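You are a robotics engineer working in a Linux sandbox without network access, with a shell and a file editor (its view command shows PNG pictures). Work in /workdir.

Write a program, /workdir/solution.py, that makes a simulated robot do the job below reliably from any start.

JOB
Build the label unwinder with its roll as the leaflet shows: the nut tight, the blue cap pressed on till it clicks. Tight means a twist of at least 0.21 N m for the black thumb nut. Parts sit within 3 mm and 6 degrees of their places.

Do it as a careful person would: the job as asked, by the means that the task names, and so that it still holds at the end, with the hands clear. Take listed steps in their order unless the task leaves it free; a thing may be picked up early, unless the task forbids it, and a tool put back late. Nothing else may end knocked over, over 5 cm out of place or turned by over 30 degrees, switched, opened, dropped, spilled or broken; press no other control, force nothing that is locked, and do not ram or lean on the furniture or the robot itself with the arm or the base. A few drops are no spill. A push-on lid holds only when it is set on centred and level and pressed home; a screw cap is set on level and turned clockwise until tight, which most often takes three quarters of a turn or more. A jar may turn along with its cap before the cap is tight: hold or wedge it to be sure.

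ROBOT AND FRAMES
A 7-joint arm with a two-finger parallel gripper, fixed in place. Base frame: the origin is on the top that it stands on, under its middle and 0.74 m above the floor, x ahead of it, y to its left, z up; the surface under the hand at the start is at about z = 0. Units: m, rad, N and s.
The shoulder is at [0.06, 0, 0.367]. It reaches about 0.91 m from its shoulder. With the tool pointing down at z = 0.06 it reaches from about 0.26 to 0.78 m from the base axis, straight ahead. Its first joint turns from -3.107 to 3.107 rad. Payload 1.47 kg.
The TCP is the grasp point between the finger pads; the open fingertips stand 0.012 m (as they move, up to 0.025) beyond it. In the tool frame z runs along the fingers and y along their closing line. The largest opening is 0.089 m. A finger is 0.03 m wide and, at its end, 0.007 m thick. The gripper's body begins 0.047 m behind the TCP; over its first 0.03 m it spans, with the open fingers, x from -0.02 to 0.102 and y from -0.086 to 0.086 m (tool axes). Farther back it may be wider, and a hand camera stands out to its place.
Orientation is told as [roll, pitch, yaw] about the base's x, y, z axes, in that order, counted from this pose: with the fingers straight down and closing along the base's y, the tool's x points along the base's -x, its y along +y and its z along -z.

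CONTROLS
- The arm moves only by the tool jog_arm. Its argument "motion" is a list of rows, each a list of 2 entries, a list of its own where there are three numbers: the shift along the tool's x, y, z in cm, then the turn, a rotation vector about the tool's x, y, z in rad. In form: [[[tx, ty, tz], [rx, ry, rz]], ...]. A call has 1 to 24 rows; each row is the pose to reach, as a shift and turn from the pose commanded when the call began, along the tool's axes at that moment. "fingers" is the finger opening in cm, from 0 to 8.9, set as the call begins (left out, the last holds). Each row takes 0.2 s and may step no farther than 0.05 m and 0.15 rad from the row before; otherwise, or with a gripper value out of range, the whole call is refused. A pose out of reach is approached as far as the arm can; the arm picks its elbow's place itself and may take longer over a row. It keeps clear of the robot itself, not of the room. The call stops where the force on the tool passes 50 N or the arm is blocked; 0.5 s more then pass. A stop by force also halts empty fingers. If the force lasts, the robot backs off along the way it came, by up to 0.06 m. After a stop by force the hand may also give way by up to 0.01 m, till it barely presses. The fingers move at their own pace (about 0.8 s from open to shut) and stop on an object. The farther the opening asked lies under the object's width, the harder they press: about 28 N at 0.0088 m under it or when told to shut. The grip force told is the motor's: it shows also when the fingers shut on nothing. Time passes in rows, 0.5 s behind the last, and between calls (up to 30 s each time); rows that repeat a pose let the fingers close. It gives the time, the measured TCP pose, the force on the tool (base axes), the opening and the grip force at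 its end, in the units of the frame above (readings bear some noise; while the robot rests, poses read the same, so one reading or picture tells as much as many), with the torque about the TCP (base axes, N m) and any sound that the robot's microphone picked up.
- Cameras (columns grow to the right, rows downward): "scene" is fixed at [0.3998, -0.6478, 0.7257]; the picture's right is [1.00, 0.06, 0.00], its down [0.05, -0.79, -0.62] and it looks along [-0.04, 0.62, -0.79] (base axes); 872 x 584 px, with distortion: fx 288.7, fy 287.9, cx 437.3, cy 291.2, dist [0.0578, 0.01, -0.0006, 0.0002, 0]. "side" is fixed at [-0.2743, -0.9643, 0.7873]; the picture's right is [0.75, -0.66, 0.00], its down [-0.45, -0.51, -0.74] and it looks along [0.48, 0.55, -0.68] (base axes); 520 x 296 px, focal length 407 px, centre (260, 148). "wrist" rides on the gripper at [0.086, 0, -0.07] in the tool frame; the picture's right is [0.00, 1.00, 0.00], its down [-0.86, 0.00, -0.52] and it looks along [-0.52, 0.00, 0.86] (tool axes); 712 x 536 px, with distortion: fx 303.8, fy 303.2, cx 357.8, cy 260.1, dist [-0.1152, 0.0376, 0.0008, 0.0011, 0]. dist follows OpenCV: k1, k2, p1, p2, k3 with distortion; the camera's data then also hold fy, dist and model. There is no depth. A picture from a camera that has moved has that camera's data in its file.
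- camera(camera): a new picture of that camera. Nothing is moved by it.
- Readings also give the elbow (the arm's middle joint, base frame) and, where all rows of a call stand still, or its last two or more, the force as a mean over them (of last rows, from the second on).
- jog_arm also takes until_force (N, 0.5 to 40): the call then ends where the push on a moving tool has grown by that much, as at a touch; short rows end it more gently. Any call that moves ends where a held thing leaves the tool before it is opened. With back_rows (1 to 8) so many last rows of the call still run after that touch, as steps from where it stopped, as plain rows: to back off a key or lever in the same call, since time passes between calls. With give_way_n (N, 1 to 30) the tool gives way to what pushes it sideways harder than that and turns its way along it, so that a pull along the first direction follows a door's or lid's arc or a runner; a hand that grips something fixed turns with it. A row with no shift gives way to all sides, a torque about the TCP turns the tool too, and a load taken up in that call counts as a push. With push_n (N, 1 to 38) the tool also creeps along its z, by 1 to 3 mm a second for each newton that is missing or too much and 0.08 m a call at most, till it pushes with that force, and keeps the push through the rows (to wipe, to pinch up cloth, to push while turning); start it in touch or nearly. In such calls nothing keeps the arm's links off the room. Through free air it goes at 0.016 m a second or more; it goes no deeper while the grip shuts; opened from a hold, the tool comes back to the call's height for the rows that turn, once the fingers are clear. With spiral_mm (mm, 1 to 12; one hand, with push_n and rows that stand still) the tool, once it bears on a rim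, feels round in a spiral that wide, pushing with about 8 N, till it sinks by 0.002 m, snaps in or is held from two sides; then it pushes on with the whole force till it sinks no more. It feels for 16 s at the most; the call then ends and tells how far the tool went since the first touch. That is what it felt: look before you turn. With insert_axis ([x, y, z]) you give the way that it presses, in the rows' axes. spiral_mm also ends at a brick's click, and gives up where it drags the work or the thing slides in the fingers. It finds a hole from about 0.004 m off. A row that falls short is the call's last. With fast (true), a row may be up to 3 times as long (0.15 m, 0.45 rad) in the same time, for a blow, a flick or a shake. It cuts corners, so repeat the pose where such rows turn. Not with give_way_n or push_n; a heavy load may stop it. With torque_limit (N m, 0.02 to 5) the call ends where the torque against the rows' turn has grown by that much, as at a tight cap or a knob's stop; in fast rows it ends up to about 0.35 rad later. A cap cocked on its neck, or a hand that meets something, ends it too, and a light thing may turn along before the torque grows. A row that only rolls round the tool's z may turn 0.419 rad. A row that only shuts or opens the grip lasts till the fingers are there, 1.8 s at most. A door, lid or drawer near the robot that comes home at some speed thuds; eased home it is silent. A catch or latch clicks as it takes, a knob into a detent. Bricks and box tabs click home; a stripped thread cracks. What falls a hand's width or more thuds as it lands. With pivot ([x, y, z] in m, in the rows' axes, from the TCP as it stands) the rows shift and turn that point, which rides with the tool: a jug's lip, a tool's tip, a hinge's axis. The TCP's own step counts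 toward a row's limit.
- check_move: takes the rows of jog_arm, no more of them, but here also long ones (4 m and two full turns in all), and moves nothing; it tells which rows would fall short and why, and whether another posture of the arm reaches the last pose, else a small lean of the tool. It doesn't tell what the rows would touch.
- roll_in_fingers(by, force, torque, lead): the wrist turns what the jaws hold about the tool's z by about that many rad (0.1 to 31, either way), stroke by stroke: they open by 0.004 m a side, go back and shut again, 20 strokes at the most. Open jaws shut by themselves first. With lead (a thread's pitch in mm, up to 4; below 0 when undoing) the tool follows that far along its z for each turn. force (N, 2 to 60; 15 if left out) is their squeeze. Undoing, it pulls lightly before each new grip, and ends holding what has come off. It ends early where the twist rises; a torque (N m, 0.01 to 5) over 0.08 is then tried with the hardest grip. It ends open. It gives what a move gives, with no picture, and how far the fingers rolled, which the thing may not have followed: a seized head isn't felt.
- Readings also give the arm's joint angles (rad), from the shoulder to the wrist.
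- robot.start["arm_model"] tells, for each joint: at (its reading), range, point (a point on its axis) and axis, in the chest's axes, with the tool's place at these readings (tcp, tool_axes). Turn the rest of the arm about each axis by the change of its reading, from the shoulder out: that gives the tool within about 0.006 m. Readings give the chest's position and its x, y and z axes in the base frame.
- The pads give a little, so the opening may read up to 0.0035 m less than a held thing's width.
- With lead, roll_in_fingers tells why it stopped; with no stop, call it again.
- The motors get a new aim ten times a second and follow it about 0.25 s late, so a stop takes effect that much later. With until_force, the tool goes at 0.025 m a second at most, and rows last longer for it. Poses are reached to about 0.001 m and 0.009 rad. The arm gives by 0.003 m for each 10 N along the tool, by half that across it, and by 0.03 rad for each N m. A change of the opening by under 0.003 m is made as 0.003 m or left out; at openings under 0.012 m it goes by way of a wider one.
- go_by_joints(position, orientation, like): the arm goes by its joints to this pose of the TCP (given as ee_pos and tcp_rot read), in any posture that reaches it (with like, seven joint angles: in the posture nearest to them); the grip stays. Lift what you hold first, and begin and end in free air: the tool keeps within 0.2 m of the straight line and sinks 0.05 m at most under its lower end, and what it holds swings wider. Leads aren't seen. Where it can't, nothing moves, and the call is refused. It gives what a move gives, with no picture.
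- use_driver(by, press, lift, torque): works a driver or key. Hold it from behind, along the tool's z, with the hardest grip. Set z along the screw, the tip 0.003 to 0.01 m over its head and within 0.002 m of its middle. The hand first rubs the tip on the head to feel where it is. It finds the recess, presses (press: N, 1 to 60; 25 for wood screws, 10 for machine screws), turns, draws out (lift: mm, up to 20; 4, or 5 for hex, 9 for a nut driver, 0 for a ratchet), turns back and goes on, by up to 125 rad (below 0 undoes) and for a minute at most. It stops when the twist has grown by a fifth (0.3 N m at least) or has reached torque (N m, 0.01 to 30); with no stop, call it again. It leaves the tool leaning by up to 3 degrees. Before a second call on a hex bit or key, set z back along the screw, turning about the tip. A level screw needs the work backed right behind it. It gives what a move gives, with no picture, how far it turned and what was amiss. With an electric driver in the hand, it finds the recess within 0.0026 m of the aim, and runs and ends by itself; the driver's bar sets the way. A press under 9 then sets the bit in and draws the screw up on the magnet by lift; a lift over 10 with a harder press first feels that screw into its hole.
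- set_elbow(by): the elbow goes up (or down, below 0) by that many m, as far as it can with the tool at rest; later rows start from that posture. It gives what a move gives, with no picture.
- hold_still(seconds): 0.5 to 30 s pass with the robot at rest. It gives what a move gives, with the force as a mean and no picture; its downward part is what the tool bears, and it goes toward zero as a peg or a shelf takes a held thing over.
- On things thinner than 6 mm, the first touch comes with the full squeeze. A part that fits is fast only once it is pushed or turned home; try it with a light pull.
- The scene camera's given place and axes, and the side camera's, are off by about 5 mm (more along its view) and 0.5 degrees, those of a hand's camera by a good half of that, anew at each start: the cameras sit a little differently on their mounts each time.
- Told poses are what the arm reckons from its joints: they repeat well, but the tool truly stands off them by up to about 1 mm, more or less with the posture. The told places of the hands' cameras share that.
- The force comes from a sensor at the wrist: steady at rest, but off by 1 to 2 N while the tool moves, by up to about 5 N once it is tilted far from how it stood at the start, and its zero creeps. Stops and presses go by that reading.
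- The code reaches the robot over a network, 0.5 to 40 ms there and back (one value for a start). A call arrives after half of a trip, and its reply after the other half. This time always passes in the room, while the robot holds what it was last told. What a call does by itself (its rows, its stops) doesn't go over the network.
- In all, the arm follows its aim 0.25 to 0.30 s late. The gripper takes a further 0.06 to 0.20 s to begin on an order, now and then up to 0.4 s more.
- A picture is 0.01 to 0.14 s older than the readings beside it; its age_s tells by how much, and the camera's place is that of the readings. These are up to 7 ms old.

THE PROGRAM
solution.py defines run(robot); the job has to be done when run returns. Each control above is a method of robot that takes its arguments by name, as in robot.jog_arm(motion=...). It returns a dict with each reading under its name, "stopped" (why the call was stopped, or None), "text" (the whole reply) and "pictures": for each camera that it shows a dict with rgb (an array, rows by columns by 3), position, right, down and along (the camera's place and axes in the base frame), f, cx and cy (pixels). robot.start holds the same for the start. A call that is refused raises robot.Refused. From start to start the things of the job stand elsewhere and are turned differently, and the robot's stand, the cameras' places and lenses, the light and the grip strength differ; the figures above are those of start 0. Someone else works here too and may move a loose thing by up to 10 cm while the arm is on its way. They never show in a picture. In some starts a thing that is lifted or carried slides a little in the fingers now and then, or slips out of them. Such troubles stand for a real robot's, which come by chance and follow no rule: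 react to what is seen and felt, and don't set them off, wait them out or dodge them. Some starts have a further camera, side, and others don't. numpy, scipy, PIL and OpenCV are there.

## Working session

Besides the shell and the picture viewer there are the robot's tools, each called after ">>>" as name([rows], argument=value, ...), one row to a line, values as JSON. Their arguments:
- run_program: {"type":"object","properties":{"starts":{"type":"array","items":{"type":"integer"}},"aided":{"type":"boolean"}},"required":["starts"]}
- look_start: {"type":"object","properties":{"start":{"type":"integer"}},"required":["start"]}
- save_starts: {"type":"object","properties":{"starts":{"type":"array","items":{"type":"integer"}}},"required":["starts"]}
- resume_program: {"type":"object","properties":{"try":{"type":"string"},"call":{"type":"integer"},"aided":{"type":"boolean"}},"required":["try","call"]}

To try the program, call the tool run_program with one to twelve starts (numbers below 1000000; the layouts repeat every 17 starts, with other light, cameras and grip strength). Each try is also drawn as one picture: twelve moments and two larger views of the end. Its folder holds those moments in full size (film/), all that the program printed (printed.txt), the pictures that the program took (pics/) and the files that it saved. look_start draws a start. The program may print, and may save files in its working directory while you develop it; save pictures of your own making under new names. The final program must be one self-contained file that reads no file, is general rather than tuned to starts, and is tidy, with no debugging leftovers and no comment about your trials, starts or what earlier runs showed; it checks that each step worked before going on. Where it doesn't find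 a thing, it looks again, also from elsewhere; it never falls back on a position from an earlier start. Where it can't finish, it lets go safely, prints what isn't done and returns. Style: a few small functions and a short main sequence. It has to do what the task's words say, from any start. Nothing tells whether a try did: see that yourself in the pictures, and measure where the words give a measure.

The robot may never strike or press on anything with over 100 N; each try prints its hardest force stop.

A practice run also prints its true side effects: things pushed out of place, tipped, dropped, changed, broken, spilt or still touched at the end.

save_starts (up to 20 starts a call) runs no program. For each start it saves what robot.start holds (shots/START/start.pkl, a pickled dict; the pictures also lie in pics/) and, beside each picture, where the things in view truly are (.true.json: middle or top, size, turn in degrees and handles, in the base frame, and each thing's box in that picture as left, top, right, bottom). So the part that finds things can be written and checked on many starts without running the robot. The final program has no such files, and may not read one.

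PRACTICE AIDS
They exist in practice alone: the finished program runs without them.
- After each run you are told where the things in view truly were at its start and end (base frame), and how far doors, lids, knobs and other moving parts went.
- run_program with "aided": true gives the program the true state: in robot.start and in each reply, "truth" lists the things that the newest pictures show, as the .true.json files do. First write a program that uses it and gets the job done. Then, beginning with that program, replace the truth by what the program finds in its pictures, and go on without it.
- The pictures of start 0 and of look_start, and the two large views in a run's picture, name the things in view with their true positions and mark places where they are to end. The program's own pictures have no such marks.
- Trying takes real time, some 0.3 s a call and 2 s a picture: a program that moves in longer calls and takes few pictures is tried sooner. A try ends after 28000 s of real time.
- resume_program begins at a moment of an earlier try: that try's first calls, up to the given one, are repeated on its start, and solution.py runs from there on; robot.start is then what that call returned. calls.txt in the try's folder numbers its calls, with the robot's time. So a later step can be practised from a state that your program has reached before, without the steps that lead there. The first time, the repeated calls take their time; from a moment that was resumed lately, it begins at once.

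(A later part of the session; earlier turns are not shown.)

>>> run_program(starts=[1,4,5,6,7,8,9,10])

```text
start 1: the program ran to its end; ended at 230 s after 145 calls; force stops 0; side effects: none; picture: runs/012_start1/film.png
truly, at the start (base frame, m): unwinder base middle [0.181, -0.744, 0.055], turned 123.0 degrees; green bush middle [0.403, -0.564, 0.006], turned -28.0 degrees; grey platter middle [0.204, -0.25, 0.014], turned 92.0 degrees; narrow label roll middle [0.294, -0.548, 0.02], turned -88.0 degrees; orange flange middle [0.382, -0.333, 0.013], turned -8.0 degrees; red brake ring middle [0.437, -0.45, 0.005], turned -74.0 degrees; guide spool middle [0.229, -0.456, 0.026], turned 12.0 degrees; black thumb nut middle [0.286, -0.436, 0.015], turned -51.0 degrees; blue end cap middle [0.179, -0.512, 0.009], turned 105.0 degrees; purple bottle middle [0.34, -0.09, 0.044], turned 85.0 degrees; green bottle middle [0.27, -0.16, 0.044], turned 35.0 degrees; orange bottle middle [0.27, -0.09, 0.044], turned 10.0 degrees; pink bottle middle [0.34, -0.02, 0.044], turned 60.0 degrees; pink bottle middle [0.2, -0.16, 0.044], turned -40.0 degrees; purple bottle middle [0.27, -0.02, 0.044], turned -15.0 degrees; green bottle middle [0.2, -0.09, 0.044], turned -65.0 degrees
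truly, at the end (base frame, m): unwinder base middle [0.11, -0.62, 0.055], turned 121.0 degrees; green bush middle [0.128, -0.65, 0.02], turned -104.0 degrees; grey platter middle [0.204, -0.25, 0.014], turned 92.0 degrees; narrow label roll middle [0.294, -0.548, 0.02], turned -88.0 degrees; orange flange middle [0.382, -0.333, 0.013], turned -8.0 degrees; red brake ring middle [0.437, -0.45, 0.005], turned -74.0 degrees; guide spool middle [0.229, -0.456, 0.026], turned 12.0 degrees; black thumb nut middle [0.286, -0.436, 0.015], turned -51.0 degrees; blue end cap middle [0.179, -0.512, 0.009], turned 105.0 degrees; orange bottle middle [0.27, -0.09, 0.044], turned 10.0 degrees; purple bottle middle [0.34, -0.09, 0.044], turned 85.0 degrees; purple bottle middle [0.27, -0.02, 0.044], turned -15.0 degrees; pink bottle middle [0.34, -0.02, 0.044], turned 60.0 degrees; green bottle middle [0.27, -0.16, 0.044], turned 35.0 degrees; green bottle middle [0.2, -0.09, 0.044], turned -65.0 degrees; orange bottle middle [0.2, -0.02, 0.044], turned -90.0 degrees
green bush: the hand did not get where it should (out of reach) at [0.1286, -0.6409, 0.1931] t=115.3
green bush: the green bush is not where it was seen at [0.3001, -0.0759, 0.1999] t=227.7
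Not done: the green bush is not where it was seen

start 4: the program ran to its end; ended at 215 s after 150 calls; force stops 1, the hardest at 50 N; side effects: none; picture: runs/012_start4/film.png
truly, at the start (base frame, m): unwinder base middle [0.267, -0.254, 0.055], turned -94.0 degrees; green bush middle [0.243, -0.072, 0.006], turned -93.0 degrees; grey platter middle [0.387, -0.059, 0.014], turned -25.0 degrees; narrow label roll middle [0.483, -0.466, 0.02], turned 89.0 degrees; orange flange middle [0.408, -0.242, 0.013], turned -122.0 degrees; red brake ring middle [0.11, -0.449, 0.005], turned 37.0 degrees; guide spool middle [0.283, -0.498, 0.026], turned -68.0 degrees; black thumb nut middle [0.097, -0.245, 0.015], turned 165.0 degrees; blue end cap middle [0.157, -0.281, 0.009], turned 113.0 degrees
truly, at the end (base frame, m): unwinder base middle [0.267, -0.254, 0.055], turned -94.0 degrees; green bush middle [0.27, -0.219, 0.02], turned -91.0 degrees; grey platter middle [0.27, -0.22, 0.04], turned 7.0 degrees; narrow label roll middle [0.27, -0.22, 0.05], turned 176.0 degrees; orange flange middle [0.27, -0.22, 0.075], turned -65.0 degrees; red brake ring middle [0.27, -0.219, 0.093], turned 109.0 degrees; guide spool middle [0.283, -0.498, 0.026], turned -68.0 degrees; black thumb nut middle [0.043, -0.171, 0.015], turned 162.0 degrees; blue end cap middle [0.157, -0.281, 0.009], turned 113.0 degrees; pink bottle middle [0.2, 0.04, 0.044], turned -40.0 degrees; green bottle middle [0.27, 0.04, 0.044], turned 35.0 degrees; green bottle middle [0.2, 0.11, 0.044], turned -65.0 degrees; orange bottle middle [0.27, 0.11, 0.044], turned 10.0 degrees
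black thumb nut: go_by_joints was refused: it found no way there; nothing moved at [0.0962, -0.2454, 0.2002] t=213.6
black thumb nut: go_by_joints was refused: it found no way there; nothing moved at [0.0963, -0.2457, 0.2004] t=215.3
Not done: go_by_joints was refused: it found no way there; nothing moved

start 5: the program ran to its end; ended at 454 s after 212 calls; force stops 0; side effects: none; picture: runs/012_start5/film.png
truly, at the start (base frame, m): unwinder base middle [0.281, -0.386, 0.055], turned 92.0 degrees; green bush middle [0.255, -0.186, 0.006], turned -84.0 degrees; grey platter middle [0.404, -0.186, 0.014], turned -115.0 degrees; narrow label roll middle [0.41, -0.533, 0.02], turned -167.0 degrees; orange flange middle [0.415, -0.406, 0.013], turned -175.0 degrees; red brake ring middle [0.219, -0.236, 0.005], turned 22.0 degrees; guide spool middle [0.279, -0.58, 0.026], turned -117.0 degrees; black thumb nut middle [0.394, -0.314, 0.015], turned -179.0 degrees; blue end cap middle [0.212, -0.744, 0.009], turned 88.0 degrees; green bottle middle [0.27, -0.06, 0.044], turned 35.0 degrees; pink bottle middle [0.2, -0.06, 0.044], turned -40.0 degrees; unwinder leaflet middle [0.593, -0.392, 0.133], turned -89.0 degrees; orange bottle middle [0.27, 0.01, 0.044], turned 10.0 degrees; purple bottle middle [0.34, 0.01, 0.044], turned 85.0 degrees; green bottle middle [0.2, 0.01, 0.044], turned -65.0 degrees
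truly, at the end (base frame, m): unwinder base middle [0.281, -0.386, 0.055], turned 92.0 degrees; green bush middle [0.282, -0.421, 0.02], turned -30.0 degrees; grey platter middle [0.282, -0.422, 0.04], turned -64.0 degrees; narrow label roll middle [0.282, -0.422, 0.05], turned -121.0 degrees; orange flange middle [0.282, -0.422, 0.075], turned -120.0 degrees; red brake ring middle [0.282, -0.421, 0.093], turned 102.0 degrees; guide spool middle [0.278, -0.312, 0.048], turned -50.0 degrees; black thumb nut middle [0.282, -0.421, 0.112], turned -147.0 degrees; blue end cap middle [0.278, -0.311, 0.084], turned 156.0 degrees; green bottle middle [0.27, -0.06, 0.044], turned 35.0 degrees; pink bottle middle [0.2, -0.06, 0.044], turned -40.0 degrees; unwinder leaflet middle [0.593, -0.392, 0.133], turned -89.0 degrees; orange bottle middle [0.27, 0.01, 0.044], turned 10.0 degrees; purple bottle middle [0.34, 0.01, 0.044], turned 85.0 degrees; green bottle middle [0.2, 0.01, 0.044], turned -65.0 degrees; purple bottle middle [0.27, 0.08, 0.044], turned -15.0 degrees
The nut bears a twist of 0.32 N m.

start 6: the program ran to its end; ended at 442 s after 201 calls; force stops 0; side effects: none; picture: runs/012_start6/film.png
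truly, at the start (base frame, m): unwinder base middle [0.188, -0.379, 0.055], turned 166.0 degrees; green bush middle [0.464, -0.388, 0.006], turned -171.0 degrees; grey platter middle [0.395, -0.152, 0.014], turned -66.0 degrees; narrow label roll middle [0.334, -0.528, 0.02], turned -146.0 degrees; orange flange middle [0.384, -0.333, 0.013], turned -84.0 degrees; red brake ring middle [0.453, -0.52, 0.005], turned -3.0 degrees; guide spool middle [0.364, -0.411, 0.026], turned 179.0 degrees; black thumb nut middle [0.233, -0.674, 0.015], turned -2.0 degrees; blue end cap middle [0.008, -0.651, 0.009], turned 166.0 degrees; green bottle middle [0.27, -0.06, 0.044], turned 35.0 degrees; purple bottle middle [0.34, 0.01, 0.044], turned 85.0 degrees; unwinder leaflet middle [0.605, -0.42, 0.133], turned -89.0 degrees; orange bottle middle [0.27, 0.01, 0.044], turned 10.0 degrees; pink bottle middle [0.2, -0.06, 0.044], turned -40.0 degrees
truly, at the end (base frame, m): unwinder base middle [0.188, -0.379, 0.055], turned 166.0 degrees; green bush middle [0.222, -0.387, 0.02], turned -82.0 degrees; grey platter middle [0.222, -0.387, 0.04], turned -142.0 degrees; narrow label roll middle [0.223, -0.387, 0.05], turned 175.0 degrees; orange flange middle [0.222, -0.387, 0.075], turned -140.0 degrees; red brake ring middle [0.222, -0.387, 0.093], turned 53.0 degrees; guide spool middle [0.116, -0.361, 0.048], turned 134.0 degrees; black thumb nut middle [0.222, -0.387, 0.112], turned -42.0 degrees; blue end cap middle [0.115, -0.361, 0.084], turned 160.0 degrees; pink bottle middle [0.2, -0.06, 0.044], turned -40.0 degrees; green bottle middle [0.27, -0.06, 0.044], turned 35.0 degrees; green bottle middle [0.2, 0.01, 0.044], turned -65.0 degrees; orange bottle middle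 [0.27, 0.01, 0.044], turned 10.0 degrees
The nut bears a twist of 0.31 N m.

start 7: the program ran to its end; ended at 214 s after 133 calls; force stops 0; side effects: none; picture: runs/012_start7/film.png
truly, at the start (base frame, m): unwinder base middle [0.41, 0.2, 0.055], turned 137.0 degrees; green bush middle [0.542, 0.111, 0.006], turned 7.0 degrees; grey platter middle [0.557, 0.298, 0.014], turned -161.0 degrees; narrow label roll middle [0.302, -0.004, 0.02], turned 97.0 degrees; orange flange middle [0.668, 0.215, 0.013], turned -27.0 degrees; red brake ring middle [0.456, -0.044, 0.005], turned 113.0 degrees; guide spool middle [0.531, 0.0, 0.026], turned 159.0 degrees; black thumb nut middle [0.476, -0.133, 0.015], turned 62.0 degrees; blue end cap middle [0.567, 0.062, 0.009], turned -51.0 degrees; unwinder leaflet middle [0.681, -0.162, 0.133], turned -132.0 degrees
truly, at the end (base frame, m): unwinder base middle [0.41, 0.199, 0.055], turned 137.0 degrees; green bush middle [0.436, 0.176, 0.02], turned 70.0 degrees; grey platter middle [0.436, 0.176, 0.04], turned -132.0 degrees; narrow label roll middle [0.436, 0.176, 0.05], turned 140.0 degrees; orange flange middle [0.436, 0.176, 0.075], turned -5.0 degrees; red brake ring middle [0.436, 0.175, 0.093], turned 160.0 degrees; guide spool middle [0.531, 0.0, 0.026], turned 159.0 degrees; black thumb nut middle [0.476, -0.133, 0.015], turned 62.0 degrees; blue end cap middle [0.567, 0.062, 0.009], turned -51.0 degrees; pink bottle middle [0.665, 0.382, 0.044], turned -85.0 degrees; green bottle middle [0.714, 0.332, 0.044], turned -10.0 degrees; green bottle middle [0.714, 0.431, 0.044], turned -110.0 degrees; orange bottle middle [0.764, 0.382, 0.044], turned -35.0 degrees
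red brake ring: the hand did not get where it should (out of reach) at [0.437, 0.1698, 0.1956] t=194.0
red brake ring: the red brake ring is nowhere to be seen at [0.4105, 0.1991, 0.2002] t=213.6
Not done: the red brake ring is nowhere to be seen

start 8: the program ran to its end; ended at 453 s after 206 calls; force stops 0; side effects: none; picture: runs/012_start8/film.png
truly, at the start (base frame, m): unwinder base middle [0.177, -0.276, 0.055], turned 32.0 degrees; green bush middle [0.14, -0.45, 0.006], turned 126.0 degrees; grey platter middle [0.388, -0.105, 0.014], turned 57.0 degrees; narrow label roll middle [0.383, -0.626, 0.02], turned 18.0 degrees; orange flange middle [0.368, -0.315, 0.013], turned 16.0 degrees; red brake ring middle [0.32, -0.435, 0.005], turned -99.0 degrees; guide spool middle [0.356, -0.542, 0.026], turned -143.0 degrees; black thumb nut middle [0.384, -0.415, 0.015], turned 41.0 degrees; blue end cap middle [0.215, -0.497, 0.009], turned -93.0 degrees; green bottle middle [0.27, -0.01, 0.044], turned 35.0 degrees; pink bottle middle [0.2, -0.01, 0.044], turned -40.0 degrees; unwinder leaflet middle [0.596, -0.286, 0.133], turned -94.0 degrees; orange bottle middle [0.27, 0.06, 0.044], turned 10.0 degrees; green bottle middle [0.2, 0.06, 0.044], turned -65.0 degrees; purple bottle middle [0.34, 0.06, 0.044], turned 85.0 degrees
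truly, at the end (base frame, m): unwinder base middle [0.177, -0.276, 0.055], turned 32.0 degrees; green bush middle [0.147, -0.294, 0.02], turned 147.0 degrees; grey platter middle [0.147, -0.294, 0.04], turned 51.0 degrees; narrow label roll middle [0.147, -0.294, 0.05], turned 24.0 degrees; orange flange middle [0.147, -0.294, 0.075], turned 4.0 degrees; red brake ring middle [0.147, -0.294, 0.093], turned -131.0 degrees; guide spool middle [0.24, -0.237, 0.048], turned -134.0 degrees; black thumb nut middle [0.147, -0.294, 0.112], turned 19.0 degrees; blue end cap middle [0.24, -0.236, 0.084], turned -74.0 degrees; green bottle middle [0.27, -0.01, 0.044], turned 35.0 degrees; pink bottle middle [0.2, -0.01, 0.044], turned -40.0 degrees; orange bottle middle [0.27, 0.06, 0.044], turned 10.0 degrees; green bottle middle [0.2, 0.06, 0.044], turned -65.0 degrees; purple bottle middle [0.34, 0.06, 0.044], turned 85.0 degrees; unwinder leaflet middle [0.596, -0.286, 0.133], turned -94.0 degrees; purple bottle middle [0.27, 0.13, 0.044], turned -15.0 degrees
The nut bears a twist of 0.36 N m.

start 9: the program ran to its end; ended at 508 s after 230 calls; force stops 0; side effects: none; picture: runs/012_start9/film.png
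truly, at the start (base frame, m): unwinder base middle [0.275, -0.46, 0.055], turned -78.0 degrees; green bush middle [0.394, -0.364, 0.006], turned -94.0 degrees; grey platter middle [0.327, -0.271, 0.014], turned -98.0 degrees; narrow label roll middle [0.269, -0.699, 0.02], turned 92.0 degrees; orange flange middle [0.121, -0.436, 0.013], turned -85.0 degrees; red brake ring middle [0.084, -0.359, 0.005], turned 175.0 degrees; guide spool middle [0.372, -0.695, 0.026], turned -140.0 degrees; black thumb nut middle [0.405, -0.456, 0.015], turned 28.0 degrees; blue end cap middle [0.151, -0.598, 0.009], turned -121.0 degrees; unwinder leaflet middle [0.593, -0.435, 0.133], turned -85.0 degrees; green bottle middle [0.27, -0.11, 0.044], turned 35.0 degrees; pink bottle middle [0.2, -0.11, 0.044], turned -40.0 degrees; purple bottle middle [0.34, -0.04, 0.044], turned 85.0 degrees; orange bottle middle [0.27, -0.04, 0.044], turned 10.0 degrees
truly, at the end (base frame, m): unwinder base middle [0.275, -0.46, 0.055], turned -78.0 degrees; green bush middle [0.268, -0.426, 0.02], turned -27.0 degrees; grey platter middle [0.268, -0.426, 0.04], turned -48.0 degrees; narrow label roll middle [0.269, -0.426, 0.05], turned 170.0 degrees; orange flange middle [0.268, -0.426, 0.075], turned 2.0 degrees; red brake ring middle [0.268, -0.425, 0.093], turned -104.0 degrees; guide spool middle [0.291, -0.534, 0.048], turned -73.0 degrees; black thumb nut middle [0.268, -0.426, 0.112], turned 70.0 degrees; blue end cap middle [0.291, -0.533, 0.084], turned -37.0 degrees; unwinder leaflet middle [0.593, -0.435, 0.133], turned -85.0 degrees
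The nut bears a twist of 0.35 N m.

start 10: the program ran to its end; ended at 161 s after 109 calls; force stops 0; side effects: none; picture: runs/012_start10/film.png
truly, at the start (base frame, m): unwinder base middle [0.3, -0.332, 0.055], turned -74.0 degrees; green bush middle [0.446, -0.344, 0.006], turned -107.0 degrees; grey platter middle [0.487, -0.137, 0.014], turned 16.0 degrees; narrow label roll middle [0.267, -0.519, 0.02], turned -33.0 degrees; orange flange middle [0.091, -0.318, 0.013], turned -93.0 degrees; red brake ring middle [0.3, -0.623, 0.005], turned -108.0 degrees; guide spool middle [0.363, -0.177, 0.026], turned 7.0 degrees; black thumb nut middle [0.136, -0.459, 0.015], turned 126.0 degrees; blue end cap middle [0.436, -0.409, 0.009], turned -174.0 degrees; purple bottle middle [0.34, 0.06, 0.044], turned 85.0 degrees; pink bottle middle [0.34, 0.13, 0.044], turned 60.0 degrees; orange bottle middle [0.27, 0.06, 0.044], turned 10.0 degrees; green bottle middle [0.27, -0.01, 0.044], turned 35.0 degrees; purple bottle middle [0.27, 0.13, 0.044], turned -15.0 degrees; tote leaflet middle [0.599, 0.32, 0.133], turned -90.0 degrees; green bottle middle [0.2, 0.06, 0.044], turned -65.0 degrees
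truly, at the end (base frame, m): unwinder base middle [0.3, -0.332, 0.055], turned -74.0 degrees; green bush middle [0.356, -0.339, 0.02], turned 46.0 degrees; grey platter middle [0.487, -0.137, 0.014], turned 16.0 degrees; narrow label roll middle [0.267, -0.519, 0.02], turned -33.0 degrees; orange flange middle [0.091, -0.318, 0.013], turned -93.0 degrees; red brake ring middle [0.3, -0.623, 0.005], turned -108.0 degrees; guide spool middle [0.363, -0.177, 0.026], turned 7.0 degrees; black thumb nut middle [0.136, -0.459, 0.015], turned 126.0 degrees; blue end cap middle [0.436, -0.409, 0.009], turned -174.0 degrees; orange bottle middle [0.2, 0.13, 0.044], turned -90.0 degrees; purple bottle middle [0.27, 0.13, 0.044], turned -15.0 degrees; green bottle middle [0.2, 0.06, 0.044], turned -65.0 degrees; pink bottle middle [0.34, 0.13, 0.044], turned 60.0 degrees; orange bottle middle [0.27, 0.06, 0.044], turned 10.0 degrees; courier tote middle [0.26, 0.32, 0.049], turned -90.0 degrees; purple bottle middle [0.34, 0.06, 0.044], turned 85.0 degrees
green bush: the fingers hold nothing at [0.2976, -0.3027, 0.201] t=46.0
green bush: the green bush is not where it was seen at [0.2143, 0.1866, 0.2004] t=158.7
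Not done: the green bush is not where it was seen
```

```bash
cd /workdir; wc -l src/*.py; cat src/a_head.py src/b_vision.py
```

```text
  163 src/a_head.py
  183 src/b_vision.py
  104 src/c_fit.py
  157 src/d_arm.py
  158 src/e_bench.py
  272 src/f_job.py
 1037 total
"""Builds the label unwinder: bush, platter, roll, flange, brake ring and thumb nut go on the
tall spindle, guide spool and end cap on the short post.

Parts are found by colour and footprint, measured by fitting their outlines to the hand camera's
pictures, and threaded on under force control. Every step is checked and tried again if it failed.
Lengths are in m; a pose is a 4 x 4 matrix in the robot's base frame.
"""
from dataclasses import dataclass
from functools import partial
from itertools import product

import cv2
import numpy as np
from scipy import ndimage
from scipy.spatial.transform import Rotation


class Trouble(Exception):
    """A step did not work."""


# ---------------------------------------------------------------- the things of the job

@dataclass(frozen=True)
class Post:
    offset: float       # from the plate's middle, along its length
    radius: float
    top: float


@dataclass(frozen=True)
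class Part:
    name: str
    colour: str
    shape: tuple        # coaxial cylinders (radius, from, to), from the part's foot up
    bore: float         # radius of the hole in its top
    width: float        # across, where the fingers take it
    tips: float         # height of the fingertips over its foot when it is held
    post: Post
    seat: float         # height of its foot over the bench when it is in place
    squeeze: float = 0.01   # how far under its width the fingers are told to go

    @property
    def radius(self):
        return max(r for r, _, _ in self.shape)

    @property
    def height(self):
        return self.shape[-1][2]


PLATE = np.array([0.2, 0.12, 0.014])
PLATE_ROUNDING = 0.003
SPINDLE = Post(-0.035, 0.004, 0.110)
SHORT_POST = Post(0.075, 0.003, 0.085)
COLLAR = (0.008, 0.014, 0.022)

BUSH = Part("green bush", "green", ((0.012, 0, 0.012),), 0.0042, 0.024, 0.002, SPINDLE, 0.014)
PLATTER = Part("grey platter", "light", ((0.0455, 0, 0.0025), (0.012, 0.0025, 0.027)),
               0.0042, 0.024, 0.013, SPINDLE, 0.026)
ROLL = Part("label roll", "light", ((0.0293, 0, 0.040),), 0.014, 0.058, 0.018, SPINDLE, 0.029, 0.007)
FLANGE = Part("orange flange", "orange", ((0.012, 0, 0.008), (0.04, 0.008, 0.012), (0.015, 0.012, 0.026)),
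              0.0042, 0.030, 0.0145, SPINDLE, 0.0617)
RING = Part("red brake ring", "red", ((0.015, 0, 0.010),), 0.0042, 0.030, 0.002, SPINDLE, 0.0877, 0.007)
NUT = Part("black thumb nut", "dark", ((0.0118, 0, 0.018), (0.0158, 0.018, 0.0275)),
           0, 0.031, 0.013, SPINDLE, 0.0972)
SPOOL = Part("guide spool", "light", ((0.013, 0, 0.003), (0.010, 0.003, 0.049), (0.013, 0.049, 0.052)),
             0.0032, 0.026, 0.036, SHORT_POST, 0.022)
CAP = Part("blue end cap", "blue", ((0.009, 0, 0.0138),), 0, 0.018, 0.003, SHORT_POST, 0.075)
PARTS = (BUSH, PLATTER, ROLL, FLANGE, RING, NUT, SPOOL, CAP)


# ---------------------------------------------------------------- geometry

UP = np.array([0.0, 0.0, 1.0])
TOOL_DOWN = np.diag([-1.0, 1.0, -1.0])


def make_pose(position, axes=np.eye(3)):
    pose = np.eye(4)
    pose[:3, :3], pose[:3, 3] = axes, position
    return pose


def turn(vector):
    return Rotation.from_rotvec(vector).as_matrix()


def apply(pose, points):
    return np.asarray(points) @ pose[:3, :3].T + pose[:3, 3]


def shifted(pose, by):
    return make_pose(pose[:3, 3] + by, pose[:3, :3])


def tool_pose(position, yaw, lean=0.0):
    """Fingers down, turned by yaw; a positive lean lowers the camera's side."""
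    return make_pose(position, turn(yaw * UP) @ turn([0, -lean, 0]) @ TOOL_DOWN)


def wrap(angle):
    return (angle + np.pi) % (2 * np.pi) - np.pi


def circle(radius, z, count):
    angle = np.linspace(0, 2 * np.pi, count, endpoint=False)
    return np.c_[radius * np.cos(angle), radius * np.sin(angle), np.full(count, z)]


def fingertip_reach(opening):
    """How far the fingertips stand beyond the TCP; they swing on links."""
    return float(np.interp(opening, [0, 0.018, 0.031, 0.045, 0.058, 0.07, 0.089],
                           [0.0246, 0.0253, 0.025, 0.0238, 0.0218, 0.0188, 0.0125]))


def finger_boxes(opening):
    """Boxes (low corner, high corner) in the tool frame that hold the fingers and their links."""
    y, z = opening / 2, fingertip_reach(opening)
    one_side = (([-0.015, y, z - 0.02], [0.015, y + 0.008, z]),
                ([-0.016, y, z - 0.045], [0.016, y + 0.018, z - 0.02]),
                ([-0.02, y + 0.002, z - 0.058], [0.02, y + 0.03, z - 0.04]),
                ([-0.02, 0.02, -0.07], [0.02, max(y + 0.042, 0.062), z - 0.055]))
    return [np.array(box) * [1, side, 1] for box in one_side for side in (1, -1)]


def yaw_of(pose):
    return np.arctan2(-pose[0, 1], pose[1, 1])


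def turn_between(start, goal):
    """The rotation vector, in the base frame, from one pose's axes to another's."""
    return Rotation.from_matrix(goal[:3, :3] @ start[:3, :3].T).as_rotvec()


def lean_of(pose):
    return np.arctan2(-pose[2, 0], -pose[2, 2])


def raised(pose, height):
    """A tool pose drawn back to a height, half upwards and half along the fingers."""
    way = UP - pose[:3, 2]
    return shifted(pose, way * (height - pose[2, 3]) / way[2])


def box_points(box, spacing):
    """Points all over a box, which is given by two opposite corners."""
    ticks = [np.linspace(a, b, int(abs(b - a) / spacing) + 2) for a, b in np.transpose(box)]
    return np.array(list(product(*ticks)))


def box_distance(points, low, high):
    return np.maximum(low - points, points - high).max(-1)


def shape_distance(shape, points):
    """How far points lie outside a stack of cylinders; negative inside."""
    across, z = np.hypot(points[..., 0], points[..., 1]), points[..., 2]
    return np.min([np.maximum(across - r, np.maximum(low - z, z - high)) for r, low, high in shape], 0)


def shape_points(shape):
    return np.vstack([circle(r, z, 16) for r, low, high in shape for z in (low, high)])


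# ---------------------------------------------------------------- pictures

MOUNT_SPREAD = np.array([0.003, 0.003, 0.003, 0.005, 0.005, 0.005])
EDGE = 1.5              # the least step in colour per pixel that counts as an edge


def colour_features(rgb):
    """Warmth, greenness and brightness of each pixel, as logarithms relative to the bench's wood."""
    log = np.log(cv2.GaussianBlur(rgb.astype(np.float32), (0, 0), 0.8) + 4)
    red, blue = log[..., 0] - log[..., 1], log[..., 2] - log[..., 1]
    features = np.dstack([red - blue, -red - blue, log.mean(2)])
    brown = (red - blue > 0.25) & (red > 0) & (red < 0.42) & (blue < -0.1) & (blue > -0.65) & (features[..., 2] > 3.3)
    wood = np.median(features[brown], 0) if brown.sum() > 2000 else np.array([0.43, 0.15, 4.5])
    return np.moveaxis(features - wood, 2, 0)


def colour_masks(rgb):
    warm, green, bright = colour_features(rgb)
    neutral = (warm < -0.24) & (warm > -1.05) & (np.abs(green + 0.08) < 0.28)
    return {"wood": (warm > -0.24) & (warm < 0.36) & (np.abs(green) < 0.2),
            "green": green > 0.4,
            "red": (green < -0.38) & (warm > -0.08),
            "orange": ((warm > 0.36) | (warm > 0.1) & (green < -0.2)) & (green > -0.62),
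            "blue": (warm < -0.95) & (green > -0.6) & (green < 0.4),
            "light": neutral & (bright > -0.45),
            "dark": neutral & (bright < -0.35),
            "plate": neutral & (warm < -0.45) & (bright < 0.15)}


def camera_pose(picture):
    axes = np.column_stack([picture[k] for k in ("right", "down", "along")])
    return make_pose(picture["position"], Rotation.from_matrix(axes).as_matrix())


class View:
    """A picture with its camera. The hand camera rides on a seat on the tool; mount holds that seat's small errors."""

    def __init__(self, picture, tool=None, opening=None, seat=None, mount=np.zeros(6)):
        self.told = camera_pose(picture) if tool is None else tool @ seat
        self.focal = np.array([picture["f"], picture.get("fy", picture["f"])])
        self.centre = np.array([picture["cx"], picture["cy"]])
        self.dist = picture.get("dist", np.zeros(5))
        self.mount, self.tool, self.opening = mount, tool, opening
        self.image = cv2.GaussianBlur(picture["rgb"].astype(np.float32), (0, 0), 0.7)
        self.masks = colour_masks(picture["rgb"])
        self.masks["picture"] = np.ones(self.image.shape[:2], bool)
        self.masks["seen"] = self.masks["picture"] if tool is None else ~self.hand_mask()

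    @property
    def pose(self):
        return self.told @ make_pose(self.mount[:3], turn(self.mount[3:]))

    def project(self, points):
        local = apply(np.linalg.inv(self.pose), points)
        x, y = (local[..., k] / np.maximum(local[..., 2], 1e-4) for k in (0, 1))
        k1, k2, p1, p2, k3 = self.dist
        r2 = np.minimum(x * x + y * y, 4)
        radial = 1 + r2 * (k1 + r2 * (k2 + r2 * k3))
        bent = np.stack([x * radial + 2 * p1 * x * y + p2 * (r2 + 2 * x * x),
                         y * radial + 2 * p2 * x * y + p1 * (r2 + 2 * y * y)], -1)
        return np.where(local[..., 2:] > 0.01, bent * self.focal + self.centre, -1e3)

    def hull_mask(self, point_sets, grow=0):
        """The pixels covered by some convex bodies, each given by points."""
        mask = np.zeros(self.image.shape[:2], np.uint8)
        for points in point_sets:
            pixels = self.project(points)
            if np.abs(pixels).max() < 5e3 and pixels.min() > -1e3:
                cv2.fillConvexPoly(mask, cv2.convexHull(np.round(pixels).astype(np.int32)), 1)
        return cv2.dilate(mask, np.ones((2 * grow + 1,) * 2, np.uint8)) > 0

    def hand_mask(self):
        corners = [apply(self.tool, list(product(*box.T))) for box in finger_boxes(self.opening)]
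        mask = self.hull_mask(corners, grow=9)
        mask[int(0.86 * len(mask)):] = True
        return mask

    def shows(self, points):
        """Which points lie in the picture and not behind the hand."""
        pixels = self.project(points)
        if self.tool is None:
            return self.sample("seen", pixels)
        local = apply(np.linalg.inv(self.tool), points)
        between = (np.abs(local[..., 1]) < self.opening / 2 - 0.0005) & (local[..., 2] > -0.02)
        return self.sample("seen", pixels) | between & self.sample("picture", pixels)

    def sample(self, mask, pixels):
        """A mask's values at some pixels; False outside the picture."""
        mask = self.masks[mask] if isinstance(mask, str) else mask
        column, row = np.moveaxis(np.round(np.clip(pixels, -9, 1e4)).astype(int), -1, 0)
        inside = (column >= 0) & (column < mask.shape[1]) & (row >= 0) & (row < mask.shape[0])
        return inside & mask[row * inside, column * inside]


# ---------------------------------------------------------------- finding things on the bench

CELL = 0.003


class Floor:
    """A square of the bench seen from above, put together from several views."""

    def __init__(self, views, middle, half):
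        steps = np.arange(-half, half, CELL)
        self.xy = np.stack(np.meshgrid(middle[0] + steps, middle[1] + steps, indexing="ij"), -1)
        self.views, self.pixels = views, {}

    def at(self, view, mask, z):
        key = (view, round(z / 0.006))
        if key not in self.pixels:
            points = np.dstack([self.xy, np.full(self.xy.shape[:2], 0.006 * key[1])])
            self.pixels[key] = view.project(points).astype(np.float32)
        return view.sample(mask, self.pixels[key])

    def evidence(self, colour, low, high):
        """Per cell: the share of views where that span of heights has the colour, and where it has wood."""
        seen, full, clear = np.zeros((3, *self.xy.shape[:2]), np.float32)
        for view in self.views:
            both = self.at(view, "seen", low) & self.at(view, "seen", high)
            seen += both
            full += both & self.at(view, colour, low) & self.at(view, colour, high)
            clear += both & (self.at(view, "wood", low) | self.at(view, "wood", high))
        return full / np.maximum(seen, 1), np.minimum(1, 1.5 * clear / np.maximum(seen, 1))

    def best(self, colour, low, high, footprints, taken=False):
        """Score, place and index of the footprint that is best filled with the colour and ringed by wood."""
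        full, clear = self.evidence(colour, low, high)
        full, clear = np.where(taken, 0, full), np.where(taken, 1, clear)
        found = []
        for index, depth in enumerate(footprints):
            inner, ring = (k.astype(np.float32) for k in (depth > 0.001, (depth < -0.002) & (depth > -0.008)))
            score = cv2.filter2D(full, -1, inner / inner.sum()) * cv2.filter2D(clear, -1, ring / ring.sum())
            score = cv2.GaussianBlur(score, (0, 0), 0.6)
            cell = np.unravel_index(score.argmax(), score.shape)
            found.append((float(score[cell]), self.xy[cell], index))
        return max(found, key=lambda f: f[0])


def kernel_cells(half):
    steps = CELL * np.arange(-int(half / CELL) - 4, int(half / CELL) + 5)
    return np.stack(np.meshgrid(steps, steps, indexing="ij"), -1)


def disc(radius):
    """A footprint: how deep inside it each cell lies."""
    return radius - np.linalg.norm(kernel_cells(radius), axis=-1)


def rectangle(size, yaw):
    local = kernel_cells(np.hypot(*size) / 2) @ turn(yaw * UP)[:2, :2]
    return (np.array(size) / 2 - np.abs(local)).min(-1)


def spot_part(floor, part, taken):
    """Score and rough pose of a part that stands on the bench, outside the cells that are taken."""
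    widest = [c for c in part.shape if c[0] == part.radius]
    score, xy, _ = floor.best(part.colour, widest[0][1], widest[-1][2], [disc(part.radius)], taken)
    return score, make_pose([*xy, 0])


def spot_plate(floor):
    """Score and rough pose of the base plate, up to half a turn."""
    yaws = np.arange(0, np.pi, np.pi / 45)
    score, xy, index = floor.best("plate", 0.008, PLATE[2], [rectangle(PLATE[:2], yaw) for yaw in yaws])
    return score, make_pose([*xy, 0], turn(yaws[index] * UP))


def post_contrast(view, plate):
    """How much the picture shows something thin where this pose of the plate has its posts."""
    contrast = 0
    for post in (SPINDLE, SHORT_POST):
        axis = apply(plate, [[post.offset, 0, z] for z in np.arange(0.018, post.top, 0.004)])
        aside = np.cross(axis[0] - view.pose[:3, 3], UP)
        aside *= 2 * post.radius / np.linalg.norm(aside)
        axis = axis[view.shows(axis)]
        if len(axis):
            grid = view.project(axis[:, None] + np.array([-1, -0.25, 0, 0.25, 1])[:, None] * aside).astype(np.float32)
            colours = cv2.remap(view.image, grid[..., 0], grid[..., 1], cv2.INTER_LINEAR)
            steps = np.abs(colours[:, 1:4, None] - colours[:, None, [0, 4]]).sum(-1)
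            contrast += np.minimum(steps.min(2).max(1), 40).sum()
    return contrast
```

```bash
cd /workdir; cat src/c_fit.py src/d_arm.py
```

```text
# ---------------------------------------------------------------- measuring by outlines

def part_outline(part, eye):
    """Points and tangents of a part's silhouette and of its hole, as seen from eye, in the part's frame."""
    points, tangents = [], []
    bearing, distance = np.arctan2(eye[1], eye[0]), np.hypot(eye[0], eye[1])
    for radius, low, high in part.shape:
        for z in (low, high):
            points.append(circle(radius, z, int(24 + 1500 * radius)))
            tangents.append(np.cross(UP, points[-1]) / radius)
        for side in (1, -1) if distance > radius else ():
            angle = bearing + side * np.arccos(radius / distance)
            points.append(radius * np.array([np.cos(angle), np.sin(angle), 0]) + np.arange(low, high, 0.002)[:, None] * UP)
            tangents.append(np.tile(UP, (len(points[-1]), 1)))
    points, tangents = np.vstack(points), np.vstack(tangents)
    rays = (eye - points) / np.linalg.norm(eye - points, axis=1)[:, None]
    along = points[:, None] + np.arange(-0.06, 0.06, 0.001)[:, None] * rays[:, None]
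    keep = shape_distance(part.shape, along).min(1) > -0.0002
    points, tangents = points[keep], tangents[keep]
    if part.bore and eye[2] > part.height + 0.3 * distance:
        hole = circle(part.bore, part.height, 24)
        points, tangents = np.vstack([points, hole]), np.vstack([tangents, np.cross(UP, hole) / part.bore])
    return points, tangents


def plate_outline(eye):
    """The same for the plate's rounded top edges; those facing the eye merge with their shadows and are left out."""
    points, tangents = [], []
    for axis, side in product((0, 1), (1, -1)):
        out = side * np.eye(3)[axis]
        if eye @ out < PLATE[axis] / 2:
            tangent = np.cross(UP, out)
            middle = out * (PLATE[axis] / 2 - PLATE_ROUNDING) + UP * (PLATE[2] - PLATE_ROUNDING)
            graze = np.cross(eye - middle, tangent)
            graze *= np.sign(graze @ out) * PLATE_ROUNDING / np.linalg.norm(graze)
            half = PLATE[1 - axis] / 2 - 0.008
            points.append(middle + graze + np.arange(-half, half, 0.003)[:, None] * tangent)
            tangents.append(np.tile(tangent, (len(points[-1]), 1)))
    return np.vstack(points), np.vstack(tangents)


def find_edges(view, outline, pose, reach, hidden=None):
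    """For the outline's points in plain view: the point, the nearest strong edge, its normal and its strength."""
    points, tangents = outline(apply(np.linalg.inv(pose), view.pose[:3, 3]))
    keep = view.shows(apply(pose, points))
    if hidden is not None:
        keep &= ~view.sample(view.hull_mask(hidden, grow=3), view.project(apply(pose, points)))
    points, tangents = points[keep], tangents[keep]
    if not len(points):
        return points, np.zeros((0, 2)), np.zeros((0, 2)), np.zeros(0)
    pixels = view.project(apply(pose, points))
    along = view.project(apply(pose, points + 1e-4 * tangents)) - pixels
    along /= np.linalg.norm(along, axis=1)[:, None] + 1e-12
    normal = along[:, ::-1] * [-1, 1]
    steps = np.arange(-reach - 1, reach + 1.1, 0.5)
    profile = 0
    for aside in (-1, 0, 1):
        grid = (pixels[:, None] + steps[:, None] * normal[:, None] + aside * along[:, None]).astype(np.float32)
        profile = profile + cv2.remap(view.image, grid[..., 0], grid[..., 1], cv2.INTER_CUBIC, None, cv2.BORDER_REPLICATE) / 3
    change = profile[:, 2:] - profile[:, :-2]
    grey = change.mean(2, keepdims=True)
    slope, steps = np.linalg.norm(0.5 * grey + change - grey, axis=2), steps[1:-1]
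    peak = 1 + np.argmax((slope * np.exp(-0.5 * (steps / reach) ** 2))[:, 1:-1], 1)
    before, at, after = (slope[np.arange(len(peak)), peak + k] for k in (-1, 0, 1))
    offset = steps[peak] + 0.5 * np.clip(0.5 * (before - after) / np.minimum(before - 2 * at + after, -1e-6), -1, 1)
    return points, pixels + offset[:, None] * normal, normal, at


def fit_outline(views, outline, guess, spread, reach=6, hidden=None, calibrate=False):
    """The pose that lays an outline on the pictures' edges, and the share of the outline that fits there.

    spread tells how far the pose may differ from the guess: three shifts and three turns in its own frame.
    With calibrate, the hand camera's mount is fitted along with it.
    """
    scale = np.r_[spread, MOUNT_SPREAD] if calibrate else np.array(spread, float)
    free = np.flatnonzero(scale)

    def pose_of(values):
        full = np.zeros(len(scale))
        full[free] = values * scale[free]
        if calibrate:
            views[0].mount[:] = full[6:]
        return guess @ make_pose(full[:3], turn(full[3:6]))

    def misfit(values, edges):
        pose = pose_of(values)
        return np.concatenate([((view.project(apply(pose, points)) - pixels) * normal).sum(1)
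                               for view, (points, pixels, normal, _) in zip(views, edges)])

    values = np.r_[np.zeros(6), views[0].mount / MOUNT_SPREAD][free]
    for span in (reach, reach, (reach + 2) / 2, 2, 2):
        edges = [find_edges(view, outline, pose_of(values), span, hidden) for view in views]
        strong = np.concatenate([strength >= EDGE for *_, strength in edges])
        errors = misfit(values, edges)
        slopes = np.transpose([(misfit(values + step, edges) - errors) / 0.01 for step in 0.01 * np.eye(len(values))])
        change = np.zeros(len(values))
        for tolerance in (span, span / 2, span / 4, span / 4):
            weights = strong / (1 + ((errors + slopes @ change) / tolerance) ** 2) * 150 * len(views) / max(len(errors), 25)
            change = -np.linalg.solve(slopes.T * weights @ slopes + np.eye(len(values)), slopes.T * weights @ errors + values)
        values = values + change
    fitting = strong & (np.abs(misfit(values, edges)) < 1)
    return pose_of(values), float(fitting.sum() / max(len(fitting), 25))


# ---------------------------------------------------------------- the arm

STILL = [[0, 0, 0], [0, 0, 0]]
STRETCHED = 0.72        # the elbow's angle where the arm is too straight to work well
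TRAVEL_HEIGHT = 0.2


class Kinematics:
    """The arm's joints, kept in the postures where the upper arm is not twisted."""

    def __init__(self, start):
        model = start["arm_model"]
        chest = make_pose(start["chest position"], np.transpose(start["chest axes"]))
        self.points, self.axes = apply(chest, model["point"]), np.array(model["axis"]) @ chest[:3, :3].T
        self.angles, self.limits = np.array(model["at"]), np.array(model["range"])
        self.tool = chest @ make_pose(model["tcp"], Rotation.from_matrix(np.transpose(model["tool_axes"])).as_matrix())
        self.column = self.points[0, :2]

    def polar(self, position):
        """Distance and bearing from the first joint's axis."""
        x, y = position[:2] - self.column
        return np.hypot(x, y), np.arctan2(y, x)

    def forward(self, joints):
        moved, points, axes = np.eye(4), [], []
        for point, axis, spin in zip(self.points, self.axes, turn(self.axes * (joints - self.angles)[:, None])):
            points.append(apply(moved, point))
            axes.append(moved[:3, :3] @ axis)
            moved = moved @ make_pose(point - spin @ point, spin)
        return moved @ self.tool, np.array(points), np.array(axes)

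    def solve(self, pose):
        """Joint angles that reach a pose with some room to spare, or None."""
        bearing = self.polar(pose[:3, 3] - 0.2 * pose[:3, 2])[1]
        joints = np.array([bearing, 0.3, 0, 1.3, 0, 1.5, np.pi + bearing - yaw_of(pose)])
        for _ in range(25):
            tool, points, axes = self.forward(joints)
            error = np.r_[pose[:3, 3] - tool[:3, 3], 0.3 * turn_between(tool, pose)]
            if np.linalg.norm(error) < 2e-4:
                joints[6] = wrap(joints[6])
                inside = np.all((joints > self.limits[:, 0] + 0.04) & (joints < self.limits[:, 1] - 0.04))
                return joints if inside and joints[3] > STRETCHED else None
            jacobian = np.c_[np.cross(axes, tool[:3, 3] - points), 0.3 * axes].T * [1, 1, 0, 1, 1, 1, 1]
            step = jacobian.T @ np.linalg.solve(jacobian @ jacobian.T + 1e-5 * np.eye(6), error)
            joints = joints + step / max(1, np.abs(step).max() / 0.5)
        return None


class Arm(Kinematics):
    """Moves the robot and keeps its latest readings."""

    def __init__(self, robot):
        super().__init__(robot.start)
        self.robot, self.state = robot, robot.start
        self.seat = np.linalg.inv(self.pose) @ camera_pose(robot.start["pictures"]["wrist"])
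        self.mount = np.zeros(6)
        self.least_width = None         # while something is held, a narrower opening means that it is gone

    @property
    def pose(self):
        return make_pose(self.state["ee_pos"], Rotation.from_euler("xyz", self.state["tcp_rot"]).as_matrix() @ TOOL_DOWN)

    @property
    def height(self):
        return self.state["ee_pos"][2]

    def call(self, control, **arguments):
        try:
            self.state = getattr(self.robot, control)(**arguments)
        except self.robot.Refused as why:
            raise Trouble(f"{control} was refused: {why}") from None
        if self.least_width is not None and self.state["width"] < self.least_width:
            self.least_width = None
            raise Trouble("the fingers hold nothing")
        return self.state

    def look(self):
        picture = self.robot.camera(camera="wrist")["pictures"]["wrist"]
        return View(picture, self.pose, self.state["width"], self.seat, self.mount)

    def look_from_afar(self):
        return View(self.robot.camera(camera="scene")["pictures"]["scene"])

    def open(self, opening):
        self.least_width = None
        if abs(opening - self.state["width"]) > 0.002:
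            self.call("jog_arm", motion=[STILL] * 3, fingers=100 * min(opening, 0.089))

    def grip(self, width, squeeze):
        self.least_width = max(width - 0.75 * squeeze, 0.002)
        self.call("jog_arm", motion=[STILL] * 4, fingers=100 * max(width - squeeze, 0))

    def rows_to(self, goal, step):
        """The straight way to a pose, as rows of jog_arm."""
        relative = np.linalg.inv(self.pose) @ goal
        shift, spin = relative[:3, 3], Rotation.from_matrix(relative[:3, :3]).as_rotvec()
        count = int(max(np.linalg.norm(shift) / step, np.linalg.norm(spin) / 0.1)) + 1
        return [[(100 * shift * k / count).tolist(), (spin * k / count).tolist()] for k in range(1, count + 1)]

    def glide(self, goal, step=0.025, **options):
        """Goes straight to a pose; tells whether nothing stopped it."""
        for _ in range(6):
            rows = self.rows_to(goal, step)
            if self.call("jog_arm", motion=rows[:24], **options)["stopped"] or len(rows) <= 24:
                break
        return not self.state["stopped"] and np.linalg.norm(self.pose[:3, 3] - goal[:3, 3]) < 0.006

    def move(self, goal, **options):
        if not self.glide(goal, **options):
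            raise Trouble(f"the hand did not get where it should ({self.state['stopped'] or 'out of reach'})")

    def settle(self, goal):
        """Goes to a pose nearby, as exactly as the joints allow."""
        for _ in range(3):
            if np.linalg.norm(self.pose[:3, 3] - goal[:3, 3]) > 0.0006 or np.linalg.norm(turn_between(self.pose, goal)) > 0.015:
                self.move(goal, step=0.01)

    def hop(self, goal):
        joints = self.solve(goal)
        if joints is None:
            raise Trouble("a pose is out of reach")
        angles = Rotation.from_matrix(goal[:3, :3] @ TOOL_DOWN).as_euler("xyz")
        if self.call("go_by_joints", position=goal[:3, 3].tolist(), orientation=angles.tolist(), like=joints.tolist())["stopped"]:
            raise Trouble(f"the arm was stopped ({self.state['stopped']})")

    def rise(self):
        if self.height < TRAVEL_HEIGHT - 0.01:
            self.move(raised(self.pose, TRAVEL_HEIGHT))

    def travel(self, goal):
        """Rises, goes over everything on the bench in short hops, and comes down to a pose."""
        self.rise()
        start, above = self.pose, raised(goal, max(TRAVEL_HEIGHT, goal[2, 3]))
        count = int(np.linalg.norm(above[:3, 3] - start[:3, 3]) / 0.22) + 1
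        for share in np.arange(1, count) / count:
            position = self.within_reach(start[:3, 3] + share * (above[:3, 3] - start[:3, 3]))
            twist, lean = ((1 - share) * f(start) + share * f(above) for f in (self.twist_of, lean_of))
            between = self.twisted(position, twist, lean)
            self.hop(between if self.solve(between) is not None else self.twisted(position, np.clip(twist, -2.4, 2.4), lean))
        self.hop(above)
        if goal[2, 3] < above[2, 3]:
            self.move(goal)

    def twist_of(self, pose):
        """How far the camera is turned away from pointing outwards; about the last joint's angle."""
        return wrap(np.pi + self.polar(pose[:3, 3])[1] - yaw_of(pose))

    def twisted(self, position, twist, lean=0.0):
        return tool_pose(position, np.pi + self.polar(position)[1] - twist, lean)

    def within_reach(self, position):
        """The nearest place where the hand can turn freely."""
        distance, bearing = self.polar(position)
        distance = np.clip(distance, 0.29, 0.66)
        return np.r_[self.column + distance * np.array([np.cos(bearing), np.sin(bearing)]), position[2]]
```

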